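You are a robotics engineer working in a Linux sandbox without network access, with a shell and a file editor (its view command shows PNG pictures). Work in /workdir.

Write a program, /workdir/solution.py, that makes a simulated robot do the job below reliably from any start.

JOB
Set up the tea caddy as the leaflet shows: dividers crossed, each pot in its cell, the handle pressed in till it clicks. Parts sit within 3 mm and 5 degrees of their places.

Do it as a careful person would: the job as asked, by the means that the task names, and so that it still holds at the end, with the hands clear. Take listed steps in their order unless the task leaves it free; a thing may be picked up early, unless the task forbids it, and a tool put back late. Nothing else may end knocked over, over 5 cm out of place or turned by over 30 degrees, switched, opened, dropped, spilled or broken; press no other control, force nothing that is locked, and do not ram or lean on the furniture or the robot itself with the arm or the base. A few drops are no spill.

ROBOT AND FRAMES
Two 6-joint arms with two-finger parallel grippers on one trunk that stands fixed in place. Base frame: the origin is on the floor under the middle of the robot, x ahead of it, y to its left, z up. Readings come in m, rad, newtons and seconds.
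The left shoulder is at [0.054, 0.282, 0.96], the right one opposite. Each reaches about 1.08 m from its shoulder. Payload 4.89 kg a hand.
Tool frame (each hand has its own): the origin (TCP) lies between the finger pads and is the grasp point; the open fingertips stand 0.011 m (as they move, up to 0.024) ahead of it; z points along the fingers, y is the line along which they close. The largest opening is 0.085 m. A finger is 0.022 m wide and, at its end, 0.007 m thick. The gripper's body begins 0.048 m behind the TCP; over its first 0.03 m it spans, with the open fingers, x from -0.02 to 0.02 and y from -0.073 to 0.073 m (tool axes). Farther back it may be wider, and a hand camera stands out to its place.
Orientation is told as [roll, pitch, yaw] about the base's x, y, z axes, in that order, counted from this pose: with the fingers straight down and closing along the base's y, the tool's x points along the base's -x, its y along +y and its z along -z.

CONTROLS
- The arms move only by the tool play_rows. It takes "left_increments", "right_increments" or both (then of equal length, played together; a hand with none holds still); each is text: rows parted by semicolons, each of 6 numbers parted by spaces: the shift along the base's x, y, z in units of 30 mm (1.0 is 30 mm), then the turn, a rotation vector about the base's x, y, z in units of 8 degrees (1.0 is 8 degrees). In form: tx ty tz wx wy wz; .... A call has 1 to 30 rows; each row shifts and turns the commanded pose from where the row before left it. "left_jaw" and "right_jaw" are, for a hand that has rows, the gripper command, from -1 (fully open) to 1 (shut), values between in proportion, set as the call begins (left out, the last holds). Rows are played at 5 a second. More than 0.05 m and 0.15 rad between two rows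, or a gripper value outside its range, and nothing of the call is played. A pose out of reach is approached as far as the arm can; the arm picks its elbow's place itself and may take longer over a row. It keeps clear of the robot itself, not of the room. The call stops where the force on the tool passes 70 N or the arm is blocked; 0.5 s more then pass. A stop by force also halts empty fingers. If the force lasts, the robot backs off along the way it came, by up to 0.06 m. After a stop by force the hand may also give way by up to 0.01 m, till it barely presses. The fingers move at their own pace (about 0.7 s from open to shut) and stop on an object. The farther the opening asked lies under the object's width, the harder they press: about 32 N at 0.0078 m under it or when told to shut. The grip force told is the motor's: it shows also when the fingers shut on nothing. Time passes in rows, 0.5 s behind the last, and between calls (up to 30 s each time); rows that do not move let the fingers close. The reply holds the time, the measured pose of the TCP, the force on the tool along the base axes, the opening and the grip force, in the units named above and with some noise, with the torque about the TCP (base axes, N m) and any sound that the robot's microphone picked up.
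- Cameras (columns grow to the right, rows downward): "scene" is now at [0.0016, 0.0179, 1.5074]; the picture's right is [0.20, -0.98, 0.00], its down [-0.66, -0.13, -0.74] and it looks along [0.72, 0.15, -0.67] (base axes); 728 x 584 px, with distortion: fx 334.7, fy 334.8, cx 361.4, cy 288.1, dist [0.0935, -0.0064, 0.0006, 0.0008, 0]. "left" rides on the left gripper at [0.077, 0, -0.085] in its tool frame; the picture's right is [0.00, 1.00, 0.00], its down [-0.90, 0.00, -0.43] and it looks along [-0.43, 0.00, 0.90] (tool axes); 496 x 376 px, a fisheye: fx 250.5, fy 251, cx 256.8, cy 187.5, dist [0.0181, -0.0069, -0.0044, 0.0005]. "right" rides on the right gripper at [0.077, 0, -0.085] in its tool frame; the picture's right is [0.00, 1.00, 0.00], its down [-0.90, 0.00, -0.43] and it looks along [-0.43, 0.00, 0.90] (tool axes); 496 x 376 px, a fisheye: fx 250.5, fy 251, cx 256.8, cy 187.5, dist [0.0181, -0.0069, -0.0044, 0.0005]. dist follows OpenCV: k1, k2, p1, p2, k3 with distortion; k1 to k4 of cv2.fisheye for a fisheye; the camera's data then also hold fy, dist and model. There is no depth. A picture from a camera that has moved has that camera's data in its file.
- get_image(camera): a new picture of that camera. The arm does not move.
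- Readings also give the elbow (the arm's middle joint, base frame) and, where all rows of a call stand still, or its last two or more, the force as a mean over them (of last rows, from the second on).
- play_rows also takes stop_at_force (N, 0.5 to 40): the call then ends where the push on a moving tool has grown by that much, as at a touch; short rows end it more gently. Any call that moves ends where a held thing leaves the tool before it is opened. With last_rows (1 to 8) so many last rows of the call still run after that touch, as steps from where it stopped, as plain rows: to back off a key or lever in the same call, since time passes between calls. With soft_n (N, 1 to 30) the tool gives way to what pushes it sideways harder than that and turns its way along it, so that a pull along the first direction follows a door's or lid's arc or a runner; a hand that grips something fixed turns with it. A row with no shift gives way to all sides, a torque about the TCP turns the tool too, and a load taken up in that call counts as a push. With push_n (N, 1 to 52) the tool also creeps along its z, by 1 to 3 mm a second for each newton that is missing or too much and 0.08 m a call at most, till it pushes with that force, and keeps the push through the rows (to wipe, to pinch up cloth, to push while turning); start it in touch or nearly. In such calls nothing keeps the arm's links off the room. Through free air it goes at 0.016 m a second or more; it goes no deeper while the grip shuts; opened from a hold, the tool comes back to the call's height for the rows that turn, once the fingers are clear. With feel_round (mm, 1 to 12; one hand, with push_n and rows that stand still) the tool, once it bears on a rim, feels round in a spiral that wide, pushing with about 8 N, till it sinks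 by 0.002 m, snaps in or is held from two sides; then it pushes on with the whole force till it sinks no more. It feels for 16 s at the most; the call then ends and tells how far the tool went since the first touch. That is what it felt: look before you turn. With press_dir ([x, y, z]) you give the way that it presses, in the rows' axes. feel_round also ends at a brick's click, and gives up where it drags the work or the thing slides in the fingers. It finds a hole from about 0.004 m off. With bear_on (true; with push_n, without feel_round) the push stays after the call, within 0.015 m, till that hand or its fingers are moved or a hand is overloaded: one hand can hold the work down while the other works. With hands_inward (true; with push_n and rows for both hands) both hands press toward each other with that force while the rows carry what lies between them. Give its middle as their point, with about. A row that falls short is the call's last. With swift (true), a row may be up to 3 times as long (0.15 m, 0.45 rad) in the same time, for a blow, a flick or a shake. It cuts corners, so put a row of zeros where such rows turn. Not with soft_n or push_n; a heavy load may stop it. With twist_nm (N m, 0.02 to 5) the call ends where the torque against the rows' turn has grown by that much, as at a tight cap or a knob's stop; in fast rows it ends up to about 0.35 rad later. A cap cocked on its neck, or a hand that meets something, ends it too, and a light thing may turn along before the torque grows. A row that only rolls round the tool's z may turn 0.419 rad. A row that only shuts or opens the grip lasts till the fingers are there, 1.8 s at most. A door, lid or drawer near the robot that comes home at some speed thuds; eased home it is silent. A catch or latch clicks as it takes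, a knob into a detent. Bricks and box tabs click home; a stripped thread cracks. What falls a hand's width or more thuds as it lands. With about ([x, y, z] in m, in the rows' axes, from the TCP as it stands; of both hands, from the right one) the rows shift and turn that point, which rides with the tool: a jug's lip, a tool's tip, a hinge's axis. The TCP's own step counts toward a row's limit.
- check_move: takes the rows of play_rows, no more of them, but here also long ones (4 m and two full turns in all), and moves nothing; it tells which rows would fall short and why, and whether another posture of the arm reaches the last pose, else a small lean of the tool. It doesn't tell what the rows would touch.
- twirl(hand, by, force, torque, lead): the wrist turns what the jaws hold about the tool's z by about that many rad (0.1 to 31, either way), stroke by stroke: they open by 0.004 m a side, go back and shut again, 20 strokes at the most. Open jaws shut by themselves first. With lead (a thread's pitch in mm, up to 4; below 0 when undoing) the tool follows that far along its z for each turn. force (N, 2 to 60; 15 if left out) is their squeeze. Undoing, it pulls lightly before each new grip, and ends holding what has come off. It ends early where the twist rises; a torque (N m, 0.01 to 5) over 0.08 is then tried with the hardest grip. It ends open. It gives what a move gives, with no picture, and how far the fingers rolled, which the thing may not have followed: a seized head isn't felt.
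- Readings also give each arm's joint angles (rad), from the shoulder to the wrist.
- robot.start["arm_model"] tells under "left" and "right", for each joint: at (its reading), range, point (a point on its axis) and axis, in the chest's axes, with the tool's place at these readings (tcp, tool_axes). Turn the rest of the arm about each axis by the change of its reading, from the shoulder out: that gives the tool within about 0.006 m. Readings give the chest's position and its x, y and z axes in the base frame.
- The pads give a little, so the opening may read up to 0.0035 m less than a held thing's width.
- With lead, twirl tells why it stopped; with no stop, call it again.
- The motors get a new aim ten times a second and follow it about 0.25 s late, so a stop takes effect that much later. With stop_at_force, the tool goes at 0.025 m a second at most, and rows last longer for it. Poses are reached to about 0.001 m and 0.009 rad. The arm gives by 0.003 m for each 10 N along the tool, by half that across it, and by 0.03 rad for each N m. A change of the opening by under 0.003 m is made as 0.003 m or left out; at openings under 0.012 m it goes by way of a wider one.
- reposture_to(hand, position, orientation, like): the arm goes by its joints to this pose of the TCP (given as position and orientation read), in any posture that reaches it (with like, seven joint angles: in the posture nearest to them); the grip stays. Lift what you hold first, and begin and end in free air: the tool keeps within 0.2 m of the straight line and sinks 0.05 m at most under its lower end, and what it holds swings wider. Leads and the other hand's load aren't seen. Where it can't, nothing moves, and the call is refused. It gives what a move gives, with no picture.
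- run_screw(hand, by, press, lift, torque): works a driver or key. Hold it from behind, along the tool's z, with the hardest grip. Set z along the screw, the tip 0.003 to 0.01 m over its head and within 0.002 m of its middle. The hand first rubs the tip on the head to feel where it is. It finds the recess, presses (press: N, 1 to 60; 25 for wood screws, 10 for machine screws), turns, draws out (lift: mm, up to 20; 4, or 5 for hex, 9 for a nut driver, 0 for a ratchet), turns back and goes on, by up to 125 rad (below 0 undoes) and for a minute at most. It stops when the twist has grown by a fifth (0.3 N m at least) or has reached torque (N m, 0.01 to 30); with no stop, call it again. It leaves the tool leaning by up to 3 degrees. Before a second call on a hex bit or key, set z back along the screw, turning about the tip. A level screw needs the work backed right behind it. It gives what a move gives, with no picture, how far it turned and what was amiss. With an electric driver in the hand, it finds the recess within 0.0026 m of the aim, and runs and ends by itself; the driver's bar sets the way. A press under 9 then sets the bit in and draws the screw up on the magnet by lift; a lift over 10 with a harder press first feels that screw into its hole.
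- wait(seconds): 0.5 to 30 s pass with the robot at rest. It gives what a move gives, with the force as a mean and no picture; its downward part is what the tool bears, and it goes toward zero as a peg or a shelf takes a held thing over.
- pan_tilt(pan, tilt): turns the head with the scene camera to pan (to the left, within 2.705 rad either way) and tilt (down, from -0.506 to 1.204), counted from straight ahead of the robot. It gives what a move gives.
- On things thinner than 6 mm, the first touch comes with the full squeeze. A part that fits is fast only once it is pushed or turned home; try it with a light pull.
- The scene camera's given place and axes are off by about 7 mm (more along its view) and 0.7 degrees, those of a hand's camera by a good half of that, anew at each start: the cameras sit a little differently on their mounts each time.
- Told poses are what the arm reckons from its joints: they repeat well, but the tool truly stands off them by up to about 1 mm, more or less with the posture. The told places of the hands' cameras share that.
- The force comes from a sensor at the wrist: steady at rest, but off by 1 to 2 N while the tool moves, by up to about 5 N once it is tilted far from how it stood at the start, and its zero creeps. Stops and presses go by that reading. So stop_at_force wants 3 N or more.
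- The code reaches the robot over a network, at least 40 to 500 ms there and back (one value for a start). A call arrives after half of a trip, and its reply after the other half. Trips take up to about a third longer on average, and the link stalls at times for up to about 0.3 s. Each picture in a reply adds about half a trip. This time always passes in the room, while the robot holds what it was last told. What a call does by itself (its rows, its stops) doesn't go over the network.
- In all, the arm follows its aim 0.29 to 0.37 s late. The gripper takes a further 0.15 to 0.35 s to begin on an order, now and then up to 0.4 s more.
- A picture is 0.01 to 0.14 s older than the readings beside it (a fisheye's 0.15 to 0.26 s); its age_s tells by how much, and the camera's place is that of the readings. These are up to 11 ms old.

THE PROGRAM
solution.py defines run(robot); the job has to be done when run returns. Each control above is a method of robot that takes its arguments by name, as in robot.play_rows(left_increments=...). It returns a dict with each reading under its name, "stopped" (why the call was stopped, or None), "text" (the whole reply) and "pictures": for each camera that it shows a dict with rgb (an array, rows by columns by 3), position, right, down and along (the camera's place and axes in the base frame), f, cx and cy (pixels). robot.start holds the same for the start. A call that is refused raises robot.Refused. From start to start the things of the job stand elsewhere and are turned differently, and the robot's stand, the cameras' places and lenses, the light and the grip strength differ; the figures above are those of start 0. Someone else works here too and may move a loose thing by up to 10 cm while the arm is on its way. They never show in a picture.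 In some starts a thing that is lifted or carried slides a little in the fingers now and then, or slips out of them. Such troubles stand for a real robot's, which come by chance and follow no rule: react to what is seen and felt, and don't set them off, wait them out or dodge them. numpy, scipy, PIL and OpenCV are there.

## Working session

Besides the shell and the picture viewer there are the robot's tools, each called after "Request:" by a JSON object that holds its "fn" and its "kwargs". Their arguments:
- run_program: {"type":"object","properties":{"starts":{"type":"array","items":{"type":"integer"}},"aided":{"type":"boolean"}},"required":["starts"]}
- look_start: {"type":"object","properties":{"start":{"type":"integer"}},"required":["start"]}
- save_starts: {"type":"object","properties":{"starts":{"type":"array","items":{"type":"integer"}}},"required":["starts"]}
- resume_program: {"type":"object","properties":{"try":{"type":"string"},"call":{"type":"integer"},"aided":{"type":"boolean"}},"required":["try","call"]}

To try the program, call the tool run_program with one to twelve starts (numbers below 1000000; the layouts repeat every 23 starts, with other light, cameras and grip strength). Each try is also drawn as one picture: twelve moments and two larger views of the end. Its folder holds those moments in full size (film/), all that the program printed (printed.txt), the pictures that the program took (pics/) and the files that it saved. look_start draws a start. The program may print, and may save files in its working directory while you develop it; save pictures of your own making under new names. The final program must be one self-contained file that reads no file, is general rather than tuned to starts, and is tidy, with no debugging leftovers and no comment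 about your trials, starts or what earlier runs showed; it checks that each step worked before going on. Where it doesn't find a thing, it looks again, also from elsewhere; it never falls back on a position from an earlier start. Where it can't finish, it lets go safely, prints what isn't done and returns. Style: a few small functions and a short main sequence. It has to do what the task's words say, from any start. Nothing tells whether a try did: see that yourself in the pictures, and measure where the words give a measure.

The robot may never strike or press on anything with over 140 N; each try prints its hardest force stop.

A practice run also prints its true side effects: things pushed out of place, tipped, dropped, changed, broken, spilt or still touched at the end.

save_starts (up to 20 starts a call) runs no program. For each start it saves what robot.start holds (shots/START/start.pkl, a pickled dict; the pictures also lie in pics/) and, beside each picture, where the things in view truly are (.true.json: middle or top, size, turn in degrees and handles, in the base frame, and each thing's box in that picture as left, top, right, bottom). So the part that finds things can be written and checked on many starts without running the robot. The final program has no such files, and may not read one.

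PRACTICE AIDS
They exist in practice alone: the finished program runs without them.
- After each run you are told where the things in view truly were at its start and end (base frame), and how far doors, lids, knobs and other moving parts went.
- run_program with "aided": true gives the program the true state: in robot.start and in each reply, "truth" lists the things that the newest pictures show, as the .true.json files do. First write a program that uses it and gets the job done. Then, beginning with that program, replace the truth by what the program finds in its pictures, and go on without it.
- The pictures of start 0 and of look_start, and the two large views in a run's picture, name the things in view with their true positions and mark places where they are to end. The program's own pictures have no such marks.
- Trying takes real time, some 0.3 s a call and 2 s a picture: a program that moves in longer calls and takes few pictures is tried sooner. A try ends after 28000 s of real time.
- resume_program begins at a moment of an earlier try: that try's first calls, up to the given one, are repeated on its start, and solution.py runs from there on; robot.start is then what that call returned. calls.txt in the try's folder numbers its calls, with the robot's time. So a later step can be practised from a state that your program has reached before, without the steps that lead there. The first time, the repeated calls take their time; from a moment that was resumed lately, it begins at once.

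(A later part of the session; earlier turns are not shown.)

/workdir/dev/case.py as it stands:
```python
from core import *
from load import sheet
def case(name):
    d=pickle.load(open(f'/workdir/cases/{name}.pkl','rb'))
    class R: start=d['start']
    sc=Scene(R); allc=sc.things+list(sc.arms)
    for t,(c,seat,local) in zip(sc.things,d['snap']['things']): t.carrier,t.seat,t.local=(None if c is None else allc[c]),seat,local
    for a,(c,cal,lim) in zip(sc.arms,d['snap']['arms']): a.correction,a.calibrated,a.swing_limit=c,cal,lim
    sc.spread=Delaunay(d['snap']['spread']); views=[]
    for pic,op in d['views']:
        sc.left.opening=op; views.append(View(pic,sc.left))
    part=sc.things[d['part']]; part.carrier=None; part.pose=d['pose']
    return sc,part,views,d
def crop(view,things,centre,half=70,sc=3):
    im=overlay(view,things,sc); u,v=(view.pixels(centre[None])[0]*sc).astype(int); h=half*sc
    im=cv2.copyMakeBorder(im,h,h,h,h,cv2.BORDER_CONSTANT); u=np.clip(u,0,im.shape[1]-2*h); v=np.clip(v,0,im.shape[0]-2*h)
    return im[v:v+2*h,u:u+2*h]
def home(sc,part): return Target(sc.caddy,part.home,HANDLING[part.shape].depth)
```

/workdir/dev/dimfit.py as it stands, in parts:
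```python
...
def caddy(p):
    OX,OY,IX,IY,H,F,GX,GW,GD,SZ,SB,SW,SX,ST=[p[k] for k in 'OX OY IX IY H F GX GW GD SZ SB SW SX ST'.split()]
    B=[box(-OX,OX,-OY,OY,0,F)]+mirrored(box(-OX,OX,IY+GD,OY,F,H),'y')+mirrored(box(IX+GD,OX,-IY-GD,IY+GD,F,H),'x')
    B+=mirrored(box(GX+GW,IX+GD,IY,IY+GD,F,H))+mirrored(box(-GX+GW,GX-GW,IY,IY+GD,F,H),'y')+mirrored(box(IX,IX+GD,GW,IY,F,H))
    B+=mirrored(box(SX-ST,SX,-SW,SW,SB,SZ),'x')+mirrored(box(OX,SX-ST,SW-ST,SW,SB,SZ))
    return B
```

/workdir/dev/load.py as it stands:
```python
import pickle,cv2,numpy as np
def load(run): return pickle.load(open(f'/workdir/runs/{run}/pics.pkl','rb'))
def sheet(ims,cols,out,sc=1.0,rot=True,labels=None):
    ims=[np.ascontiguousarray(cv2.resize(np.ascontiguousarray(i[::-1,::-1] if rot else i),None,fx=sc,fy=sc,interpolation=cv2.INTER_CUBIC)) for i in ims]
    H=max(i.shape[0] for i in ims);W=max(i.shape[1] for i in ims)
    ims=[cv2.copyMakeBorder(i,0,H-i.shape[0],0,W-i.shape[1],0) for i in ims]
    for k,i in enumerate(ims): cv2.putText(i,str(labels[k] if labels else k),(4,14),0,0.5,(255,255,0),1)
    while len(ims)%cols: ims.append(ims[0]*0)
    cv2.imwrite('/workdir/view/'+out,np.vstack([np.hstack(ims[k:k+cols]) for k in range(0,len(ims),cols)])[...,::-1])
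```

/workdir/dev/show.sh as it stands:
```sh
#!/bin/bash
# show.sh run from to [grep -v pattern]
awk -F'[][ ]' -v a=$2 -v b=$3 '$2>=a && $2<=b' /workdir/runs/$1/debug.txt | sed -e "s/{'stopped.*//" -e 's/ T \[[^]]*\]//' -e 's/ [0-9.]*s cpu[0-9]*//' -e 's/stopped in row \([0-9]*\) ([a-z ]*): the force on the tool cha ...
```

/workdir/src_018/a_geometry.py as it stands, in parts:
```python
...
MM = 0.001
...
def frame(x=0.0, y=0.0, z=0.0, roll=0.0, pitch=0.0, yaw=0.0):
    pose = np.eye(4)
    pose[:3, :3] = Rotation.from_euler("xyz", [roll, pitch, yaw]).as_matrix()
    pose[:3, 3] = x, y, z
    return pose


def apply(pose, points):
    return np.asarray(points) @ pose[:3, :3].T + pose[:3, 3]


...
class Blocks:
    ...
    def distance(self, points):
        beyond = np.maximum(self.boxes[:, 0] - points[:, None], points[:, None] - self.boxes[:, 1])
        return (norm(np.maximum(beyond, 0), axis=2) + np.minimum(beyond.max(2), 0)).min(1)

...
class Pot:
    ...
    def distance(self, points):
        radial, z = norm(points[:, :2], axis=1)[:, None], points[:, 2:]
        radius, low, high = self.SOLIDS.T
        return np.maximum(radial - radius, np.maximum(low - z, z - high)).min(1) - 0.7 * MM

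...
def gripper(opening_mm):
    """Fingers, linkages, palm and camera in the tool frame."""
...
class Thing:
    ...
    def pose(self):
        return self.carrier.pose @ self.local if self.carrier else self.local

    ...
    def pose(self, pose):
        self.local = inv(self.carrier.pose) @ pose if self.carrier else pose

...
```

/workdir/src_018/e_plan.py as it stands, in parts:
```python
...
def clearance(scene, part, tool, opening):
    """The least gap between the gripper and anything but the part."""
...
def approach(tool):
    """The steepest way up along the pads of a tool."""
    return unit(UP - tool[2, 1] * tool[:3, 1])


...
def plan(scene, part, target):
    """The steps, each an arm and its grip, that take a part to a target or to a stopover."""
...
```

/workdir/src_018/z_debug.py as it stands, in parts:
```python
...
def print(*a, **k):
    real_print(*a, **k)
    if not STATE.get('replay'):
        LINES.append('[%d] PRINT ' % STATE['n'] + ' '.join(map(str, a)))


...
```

```bash
cd /workdir; W=190 dev/show.sh 018_start20 482 497 "match [cmgt][aioue][rlnfga]" | tail -14; dev/show.sh 018_start21 305 306 | grep sugar; cd dev; python - <<'E'
from case import *
from PIL import Image
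sc,part,views,d=case('018_start20_0051')
steps=plan(sc,part,home(sc,part)); g=steps[0][1]; tool=part.pose@g.tool
for back in range(0,60,5):
    t=frame(*back*MM*approach(tool))@tool; pts=apply(t,gripper(58).points)
    print(back,'%.1f'%(1e3*clearance(sc,part,t,g.opening)),'caddy %.1f'%(1e3*sc.caddy.distance(pts).min()),'part %.1f'%(1e3*part.distance(pts).min()),end=' | ')
sc,part,views,d=case('018_start17_0070')
Image.fromarray(np.hstack([crop(v,[],apply(part.pose,[0.05,0,0.09]),half=75,sc=3) for v in views])).save('/workdir/view/cases.png')
E
```

```text
[490] calibrated right (-0.5 4.4 -6.6 | -0.26 0.52 0.25) caddy (842.4 70.0 740.0 | -0.00 0.00 -71.31) [0.77 0.69 0.76 0.79] along -0.01
[490] calibrated right (-0.4 4.4 -6.6 | -0.27 0.51 0.27) caddy (842.4 70.1 740.0 | -0.00 0.00 -71.33) [0.76 0.7  0.76 0.79] along 0.0
[490] calibrated right (-1.5 -0.4 5.4 | -1.56 0.47 0.53) caddy (843.6 72.1 740.0 | 0.00 0.00 -71.99) [0.38 0.27 0.32 0.34] along 0.01
[490] calibrated right (-2.0 -1.4 18.0 | -1.23 0.05 0.32) caddy (845.6 69.9 740.0 | -0.00 0.00 -71.70) [0.16 0.14 0.14 0.21] along 0.02
[491]   go r (933.7 -123.6 847.5 | 4.59 -17.29 39.36) err [ 0.3 -0.1 -0.2] [2. 1. 1.] F [1.7, -0.3, -0.9] w 65.3 0.0   
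[492]   match sugar pot r0.00 0.48 (924.5 -130.3 761.9 | 87.73 -4.39 130.64) d [0.2 0.7 0.1]
[493]   go r (935.1 -124.4 847.5 | 4.59 -17.22 39.28) err [-0.1  0.5  0.7] [ 1. -1. -2.] F [1.2, -0.5, -0.9] w 65.3 0.1   
[494]   go r (935.1 -124.4 847.5 | 4.59 -17.22 39.28) err [ 0.3 -0.1 -0.2] [1. 4. 2.] F [1.6, 0.1, -1.0] w 65.3 0.0   
[495]   go r (934.1 -123.0 769.1 | 4.74 -17.12 39.30) err [0.5 0.1 0.2] [0. 1. 1.] F [1.8, -0.2, -0.8] w 65.3 0.1 {'stop_at_force': 5}  
[496]   go r (934.1 -123.0 769.1 | 4.74 -17.12 39.30) err [ 0.  -0.1  0.5] [0. 1. 1.] F [2.1, 0.2, 1.6] w 49.5 30.7   
[496] gripped sugar pot w 49.5
[497]     TRUTH LEFT sugar pot [ 896. -139.  777.] -22.0 tilt 180
[497]   go r (716.6 -10.3 857.9 | 10.28 -49.13 76.51) err [ 206.1 -107.     0.3] [-505.  220. -650.] F [1.5, 0.2, -0.8] w 0.0 22.3  stopped in row 7 (right hand): the held thing left the too
[497] PRINT Trying again: the sugar pot slipped out.
[306]   match sugar pot r0.00 0.35 (907.2 27.8 761.7 | 86.75 -17.84 -22.13) d [-0.1  0.5  0.1]
[306] PRINT Trying again: the sugar pot is not where it was.
0 1.3 caddy 1.3 part 8.0 | 5 2.2 caddy 2.2 part 8.1 | 10 0.3 caddy 0.3 part 9.9 | 15 1.4 caddy 1.4 part 13.0 | 20 2.7 caddy 2.7 part 16.7 | 25 4.3 caddy 4.3 part 20.7 | 30 7.4 caddy 7.4 part 24.9 | 35 11.3 caddy 11.6 part 29.0 | 40 14.8 caddy 15.0 part 33.1 | 45 18.6 caddy 18.6 part 37.3 | 50 20.0 caddy 22.5 part 41.6 | 55 20.0 caddy 26.7 part 45.8 | 
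```

View /workdir/view/cases.png

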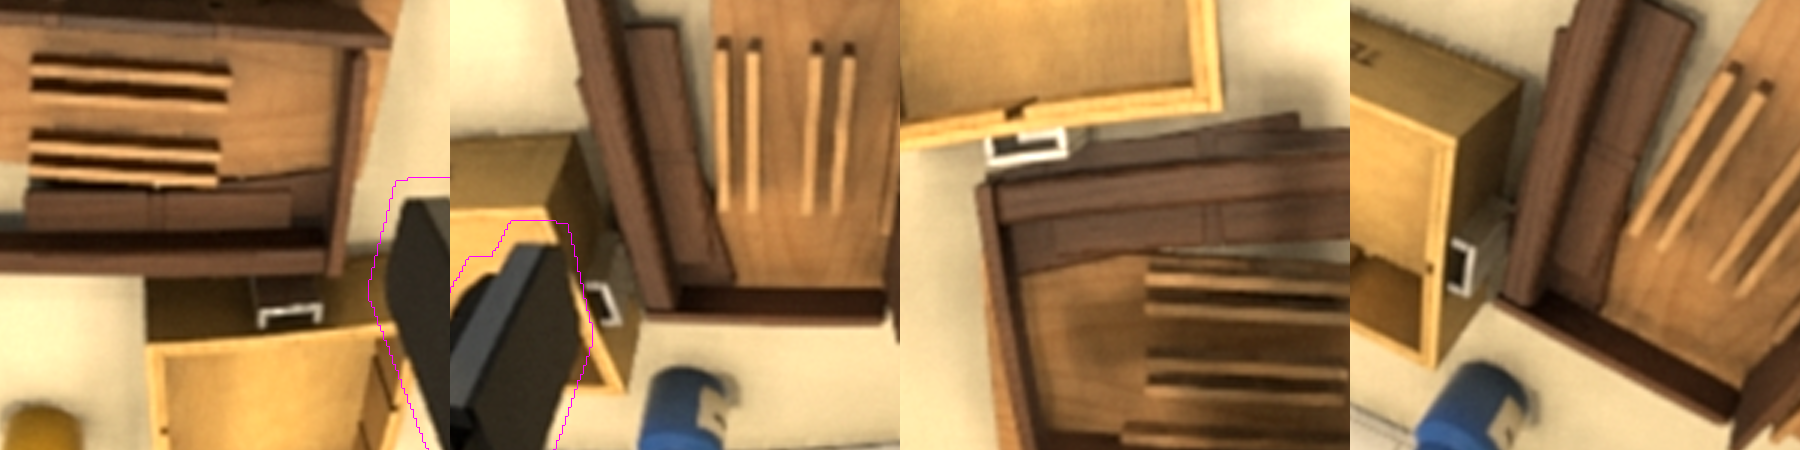

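```bash
cd /workdir && ls && wc -l src/* && cat build.sh && cat src/a_geometry.py
```

```text
build.sh
cases
dev
pics
runs
shots
solution.py
src
src_008
src_016
src_018
start0
view
  317 src/a_geometry.py
  360 src/b_vision.py
  102 src/c_arm.py
  189 src/d_scene.py
  242 src/e_plan.py
  233 src/f_job.py
  191 src/z_debug.py
 1634 total
#!/bin/bash
# build.sh [final | 'python config line']
cd /workdir
if [ "$1" = final ]; then cat src/[a-y]_*.py | grep -v '# dbg$' > solution.py; else cat src/[a-z]_*.py | sed "s/^#CONFIG/$1/" > solution.py; fi
python -m py_compile solution.py && wc -l solution.py; rm -rf __pycache__
"""Sets up the tea caddy as its leaflet shows: dividers, pots, handle.

Every thing is a small solid model whose outline is fitted to the edges in the hand
cameras' pictures. Poses are 4 x 4 matrices; lengths are in m unless they carry MM.
"""
import collections
import contextlib
import functools
import itertools

import cv2
import numpy as np
from numpy.linalg import inv, norm
from scipy import ndimage
from scipy.spatial import Delaunay
from scipy.spatial.transform import Rotation

MM = 0.001
DEG = np.pi / 180
TABLE_HEIGHT = 0.74
UP, DOWN = np.array([0.0, 0.0, 1.0]), np.diag([-1.0, 1.0, -1.0, 1.0])


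class Stuck(Exception):
    """A step that could not be done."""


class Mishap(Exception):
    """A step that went wrong and can be tried again."""


# ---------------------------------------------------------------- poses and shapes

def frame(x=0.0, y=0.0, z=0.0, roll=0.0, pitch=0.0, yaw=0.0):
    pose = np.eye(4)
    pose[:3, :3] = Rotation.from_euler("xyz", [roll, pitch, yaw]).as_matrix()
    pose[:3, 3] = x, y, z
    return pose


def apply(pose, points):
    return np.asarray(points) @ pose[:3, :3].T + pose[:3, 3]


def shifted(pose, shift, turn):
    """A pose after a shift and a turn (a rotation vector), both in the base's axes."""
    result = frame(*pose[:3, 3] + shift)
    result[:3, :3] = Rotation.from_rotvec(turn).as_matrix() @ pose[:3, :3]
    return result


def raised(pose, by):
    return frame(z=by) @ pose


def heading(pose):
    return np.arctan2(pose[1, 0], pose[0, 0])


def on_table(pose):
    return frame(*pose[:2, 3], TABLE_HEIGHT, yaw=heading(pose))


def tilt(pose):
    return np.arccos(np.clip(pose[2, 2], -1, 1))


def turn_between(a, b):
    return Rotation.from_matrix(b[:3, :3] @ a[:3, :3].T).as_rotvec()


def wrap(angle):
    return (angle + np.pi) % (2 * np.pi) - np.pi


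def unit(vectors):
    return vectors / (norm(vectors, axis=-1, keepdims=True) + 1e-12)


def cost_of(option):
    return option[0]


def grid(radius, step):
    """Level offsets that cover a square."""
    ticks = np.arange(-round(radius / step), round(radius / step) + 1) * step
    return np.array([(x, y, 0.0) for x in ticks for y in ticks])


def box(x0, x1, y0, y1, z0, z1, mirror=""):
    """A box given in mm, with its mirror images in x and y if asked."""
    boxes = [np.array([[x0, y0, z0], [x1, y1, z1]]) * MM]
    for axis in mirror:
        flip = np.where(np.arange(3) == "xy".index(axis), -1, 1)
        boxes += [np.sort(b * flip, axis=0) for b in boxes]
    return boxes


class Blocks:
    """A shape made of boxes, alike after each of its `turns` about z. Its `core` shows its colour."""

    def __init__(self, boxes, core=None, turns=(0.0, np.pi), step=2.5 * MM):
        self.boxes, self.turns = np.array(boxes), turns
        self.middle = (self.boxes.min((0, 1)) + self.boxes.max((0, 1))) / 2
        low, high = np.swapaxes(core or boxes, 0, 1)
        self.core = np.vstack([low + share * (high - low) for share in (0.2, 0.4, 0.6, 0.8)])
        points, tangents = [], []
        for (start, end), axis in itertools.product(self.boxes, range(3)):
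            along, a, b = np.roll(np.eye(3), -axis, axis=0)
            size = end - start
            count = max(1, int(size[axis] / step))
            line = start + np.outer((np.arange(count) + 0.5) / count, along * size)
            edges = np.vstack([line + (i * a + j * b) * size for i in (0, 1) for j in (0, 1)])
            filled = sum(self.distance(edges + 0.2 * MM * (i * a + j * b)) < 0
                         for i in (-1, 1) for j in (-1, 1))
            points.append(edges[filled % 2 == 1])
            tangents.append(np.tile(along, (len(points[-1]), 1)))
        self.points, self.tangents = np.vstack(points), np.vstack(tangents)

    def distance(self, points):
        beyond = np.maximum(self.boxes[:, 0] - points[:, None], points[:, None] - self.boxes[:, 1])
        return (norm(np.maximum(beyond, 0), axis=2) + np.minimum(beyond.max(2), 0)).min(1)

    def hides(self, eye, points):
        rays = (points - eye + 1e-9)[:, None]
        a, b = (self.boxes[:, 0] + 1e-5 - eye) / rays, (self.boxes[:, 1] - 1e-5 - eye) / rays
        enter, leave = np.minimum(a, b).max(2), np.maximum(a, b).min(2)
        return ((enter < leave) & (leave > 0) & (enter < 1 - MM / norm(rays, axis=2))).any(1)

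    def outline(self, eye, stride=1):
        seen = ~self.hides(eye, self.points[::stride])
        return self.points[::stride][seen], self.tangents[::stride][seen]


class Pot:
    """A round body with a narrower cap."""
    DRUMS = np.array([[24.7, 2, 48], [18.7, 58, 73.6]]) * MM
    SOLIDS = np.array([[24.3, 2, 47.6], [21.0, 47, 52], [18.3, 52, 73.2]]) * MM
    turns, middle = np.arange(24) * 15 * DEG, 37 * MM * UP

    def __init__(self):
        around = np.arange(60) * 6 * DEG
        ring = np.column_stack([np.cos(around), np.sin(around), np.zeros(60)])
        self.points = np.vstack([ring * r + [0, 0, z] for r, *ends in self.DRUMS for z in ends])
        self.tangents = np.tile(np.cross([0, 0, 1], ring), (4, 1))
        self.core = np.vstack([ring[::10] * r * MM + [0, 0, z * MM]
                               for r, z in ((6, 72), (14, 72), (14, 62), (21, 50))])

    def distance(self, points):
        radial, z = norm(points[:, :2], axis=1)[:, None], points[:, 2:]
        radius, low, high = self.SOLIDS.T
        return np.maximum(radial - radius, np.maximum(low - z, z - high)).min(1) - 0.7 * MM

    def hides(self, eye, points):
        rays = points - eye + 1e-9
        radius, low, high = self.SOLIDS.T
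        flat = (rays[:, :2] ** 2).sum(1)[:, None]
        nearest = -(rays[:, :2] @ eye[:2])[:, None] / flat
        half = np.sqrt(np.maximum(nearest ** 2 - (eye[:2] @ eye[:2] - radius ** 2) / flat, 0))
        a, b = (low - eye[2]) / rays[:, 2:], (high - eye[2]) / rays[:, 2:]
        enter = np.maximum(nearest - half, np.minimum(a, b))
        leave = np.minimum(nearest + half, np.maximum(a, b))
        return ((enter < leave) & (leave > 0) & (enter < 1)).any(1)

    def outline(self, eye, stride=1):
        points, tangents = [self.points], [self.tangents]
        for (radius, low, high), side in itertools.product(self.DRUMS, (-1, 1)):
            at = np.arctan2(eye[1], eye[0]) + side * np.arccos(min(1, radius / norm(eye[:2])))
            points.append([(radius * np.cos(at), radius * np.sin(at), z)
                           for z in np.arange(low + 2 * MM, high, 2.5 * MM)])
            tangents.append(np.tile([0.0, 0.0, 1.0], (len(points[-1]), 1)))
        points, tangents = np.vstack(points)[::stride], np.vstack(tangents)[::stride]
        seen = ~self.hides(eye, points)
        return points[seen], tangents[seen]


def fingertip(opening):
    """How far the fingertips stand ahead of the TCP at this opening."""
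    return np.sqrt(0.0575 ** 2 - (opening / 2 - 0.0057) ** 2) - 0.0332


@functools.lru_cache(maxsize=None)
def gripper(opening_mm):
    """Fingers, linkages, palm and camera in the tool frame."""
    half, tip = opening_mm / 2, fingertip(opening_mm * MM) / MM
    swing = 0.8 * (1 - opening_mm / 85)
    knuckle = (30.6 + 31.7 * np.cos(swing - 0.12), -83.1 + 31.7 * np.sin(swing - 0.12))
    boxes = (box(-11, 11, half, half + 7, tip - 38, tip, "y")
             + box(-8, 8, half + 7, half + 13, tip - 45, tip - 6, "y")
             + box(-10, 10, half + 7, half + 25, tip - 56, tip - 38, "y")
             + box(-18, 18, -32, 32, -80, -49) + box(-36, 36, -38, 38, -290, -78)
             + box(-54, -30, -20, 20, -100, -60) + box(68, 102, -15, 15, -115, -84))
    for depth, start, end in ((14, (half + 25.5, tip - 51), knuckle),
                              (19.5, (half + 7.5, tip - 44.5), (13.2, -77))):
        for y, z in np.linspace(start, end, 6):
            boxes += box(-depth, depth, y - 6, y + 6, z - 6, z + 6, "y")
    return Blocks(boxes, step=10 * MM)


# ---------------------------------------------------------------- the kit and the leaflet
# Each shape has x along its length and z up from its foot.

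CADDY = Blocks(box(-94, 94, -64.5, 64.5, 0, 10.3) + box(-94, 94, 60.5, 64.5, 10.3, 52, "y")
               + box(90, 94, -60.5, 60.5, 10.3, 52, "x") + box(32.8, 90, 56.5, 60.5, 10.3, 52, "xy")
               + box(-26.2, 26.2, 56.5, 60.5, 10.3, 52, "y") + box(86, 90, 3.3, 56.5, 10.3, 52, "xy")
               + box(102, 104.2, -13.5, 13.5, 14, 46, "x") + box(94, 102, 11.2, 13.5, 14, 46, "xy"))
RIM = box(0, 90, 59, 62, 49, 51, "xy") + box(88.5, 91.5, -60, 60, 49, 51, "x")
SHORT = Blocks(box(-59.5, 59.5, -2.5, 2.5, 0, 21) + box(3.3, 59.5, -2.5, 2.5, 21, 42, "x"), step=1.2 * MM)
LONG = Blocks(box(-89, 89, -2.5, 2.5, 21, 42) + box(-26.2, 26.2, -2.5, 2.5, 0, 21)
              + box(32.8, 89, -2.5, 2.5, 0, 21, "x"), step=1.2 * MM)
HANDLE = Blocks(box(95, 101, -10, 10, 0, 112, "x") + box(-95, 95, -8.85, 8.85, 98.7, 109.6), step=2 * MM)
RACK = Blocks(box(-108, 108, -70, 70, 0, 8)
              + [b + [0, y * MM, 0] for y, length, gap in ((-59, 40, 3.7), (-24, 40, 3.7), (11, 50, 3.7), (51, 106, 11.2))
                 for b in box(-length, length, gap, gap + 4.5, 8, 19.5, "y")], turns=(0.0,))
POT = Pot()

# How a standing shape is gripped from above: its width there, the opening to take it, the
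# fingertips' height on it, how deep it goes into the caddy, and the places to grip along it.
Handling = collections.namedtuple("Handling", "width opening tips depth places")
HANDLING = {shape: Handling(*np.array(sizes) * MM, np.array(places) * MM) for shape, sizes, places in (
    (SHORT, (5, 18, 18, 42), (0, 20, -20)),
    (LONG, (5, 18, 18, 42), (0, 55, -55)),
    (HANDLE, (18, 36, 88, 28.5), (0, 30, -30)),
    (POT, (37.4, 58, 58, 42), (0,)))}

# How a fallen shape can be pinched, the surest way first: the axis along which the fingers close,
# the width there, the places in x (either side) and z, and how far the fingertips go past them (mm).
PINCHES = {
    SHORT: (("y", 5, (20, 48), (10, 32), (12, 4)), ("z", 42, (16, 44), (21,), (2, -1))),
    LONG: (("y", 5, (0, 50, 77), (10, 32), (12, 4)), ("z", 42, (0, 48, 72), (21,), (2, -1))),
    HANDLE: (("y", 18, (0, 45, 75), (104,), (14, 4)), ("z", 11, (0, 40, 70), (104,), (8, 3)),
             ("x", 6, (98,), (20, 55, 80), (8, 3))),
    POT: (("y", 49.4, (0,), (14, 32), (14, 5)), ("y", 37.4, (0,), (66,), (12, 5)), ("z", 73.6, (0,), (37,), (8, -8))),
}

# Colours against the table's: log of red / green, of blue / green and of brightness; then their spreads.
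COLOURS = {
    "oak": ((0.16, -0.42, -0.5), (0.1, 0.2, 0.7)),
    "beech": ((0.3, -0.35, -0.7), (0.12, 0.2, 0.7)),
    "walnut": ((0.28, -0.2, -1.5), (0.17, 0.22, 0.7)),
    "red": ((0.95, -0.05, -0.85), (0.35, 0.25, 0.7)),
    "white": ((-0.04, 0.1, -0.05), (0.08, 0.12, 0.5)),
    "green": ((-0.7, -0.45, -0.8), (0.25, 0.2, 0.7)),
    "yellow": ((0.17, -1.25, -0.4), (0.12, 0.5, 0.7)),
    "black": ((-0.04, 0.12, -1.45), (0.12, 0.17, 0.55)),
    "blue": ((-0.52, 0.62, -0.65), (0.25, 0.25, 0.7)),
}


class Thing:
    """A shape with its pose. It moves with its `carrier`: the rack, the caddy, an arm or none.

    `home` is its place in the caddy, `slot` its place in the rack, and `seat` the place that it
    is meant to have on its carrier. While it isn't found, it counts as far below the floor.
    """

    def __init__(self, name, shape, colour, home=None, slot=None):
        self.name, self.shape, self.colour, self.home, self.slot = name, shape, colour, home, slot
        self.carrier, self.seat, self.local = None, None, frame(z=-9)

    @property
    def pose(self):
        return self.carrier.pose @ self.local if self.carrier else self.local

    @pose.setter
    def pose(self, pose):
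        self.local = inv(self.carrier.pose) @ pose if self.carrier else pose

    @property
    def middle(self):
        return apply(self.pose, self.shape.middle)

    @property
    def stands(self):
        """Whether it stands upright on the table."""
        return tilt(self.pose) < 3 * DEG and abs(self.pose[2, 3] - TABLE_HEIGHT) < 5 * MM

    def ride(self, carrier):
        pose, self.carrier = self.pose, carrier
        self.pose = pose

    @property
    def points(self):
        return apply(self.pose, self.shape.points[::1 + len(self.shape.points) // 250])

    def hides(self, eye, points):
        into = inv(self.pose)
        return self.shape.hides(apply(into, eye), apply(into, points))

    def distance(self, points):
        return self.shape.distance(apply(inv(self.pose), points))

    def misfit(self, pose):
        """How far the thing reaches out of the room that it would take up at this pose."""
        return self.shape.distance(apply(inv(pose), self.points)).max()


def leaflet():
    """The parts in the leaflet's order. The caddy's lettered front faces its -y."""
    def home(x, y, z=10, yaw=0.0):
        return frame(x * MM, y * MM, z * MM, yaw=yaw)

    def slot(y):
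        return frame(0, y * MM, 8 * MM)

    return [
        Thing("first short divider", SHORT, "walnut", home(-29.5, 0, yaw=90 * DEG), slot(-59)),
        Thing("second short divider", SHORT, "walnut", home(29.5, 0, yaw=90 * DEG), slot(-24)),
        Thing("long divider", LONG, "walnut", home(0, 0), slot(11)),
        Thing("cardamom pot", POT, "green", home(59, 29.5)),
        Thing("sugar pot", POT, "white", home(0, 29.5)),
        Thing("tea pot", POT, "red", home(-59, 29.5)),
        Thing("milk powder pot", POT, "blue", home(59, -29.5)),
        Thing("coffee pot", POT, "black", home(0, -29.5)),
        Thing("ginger pot", POT, "yellow", home(-59, -29.5)),
        Thing("handle", HANDLE, "walnut", home(0, 0, 17.5), slot(51)),
    ]
```

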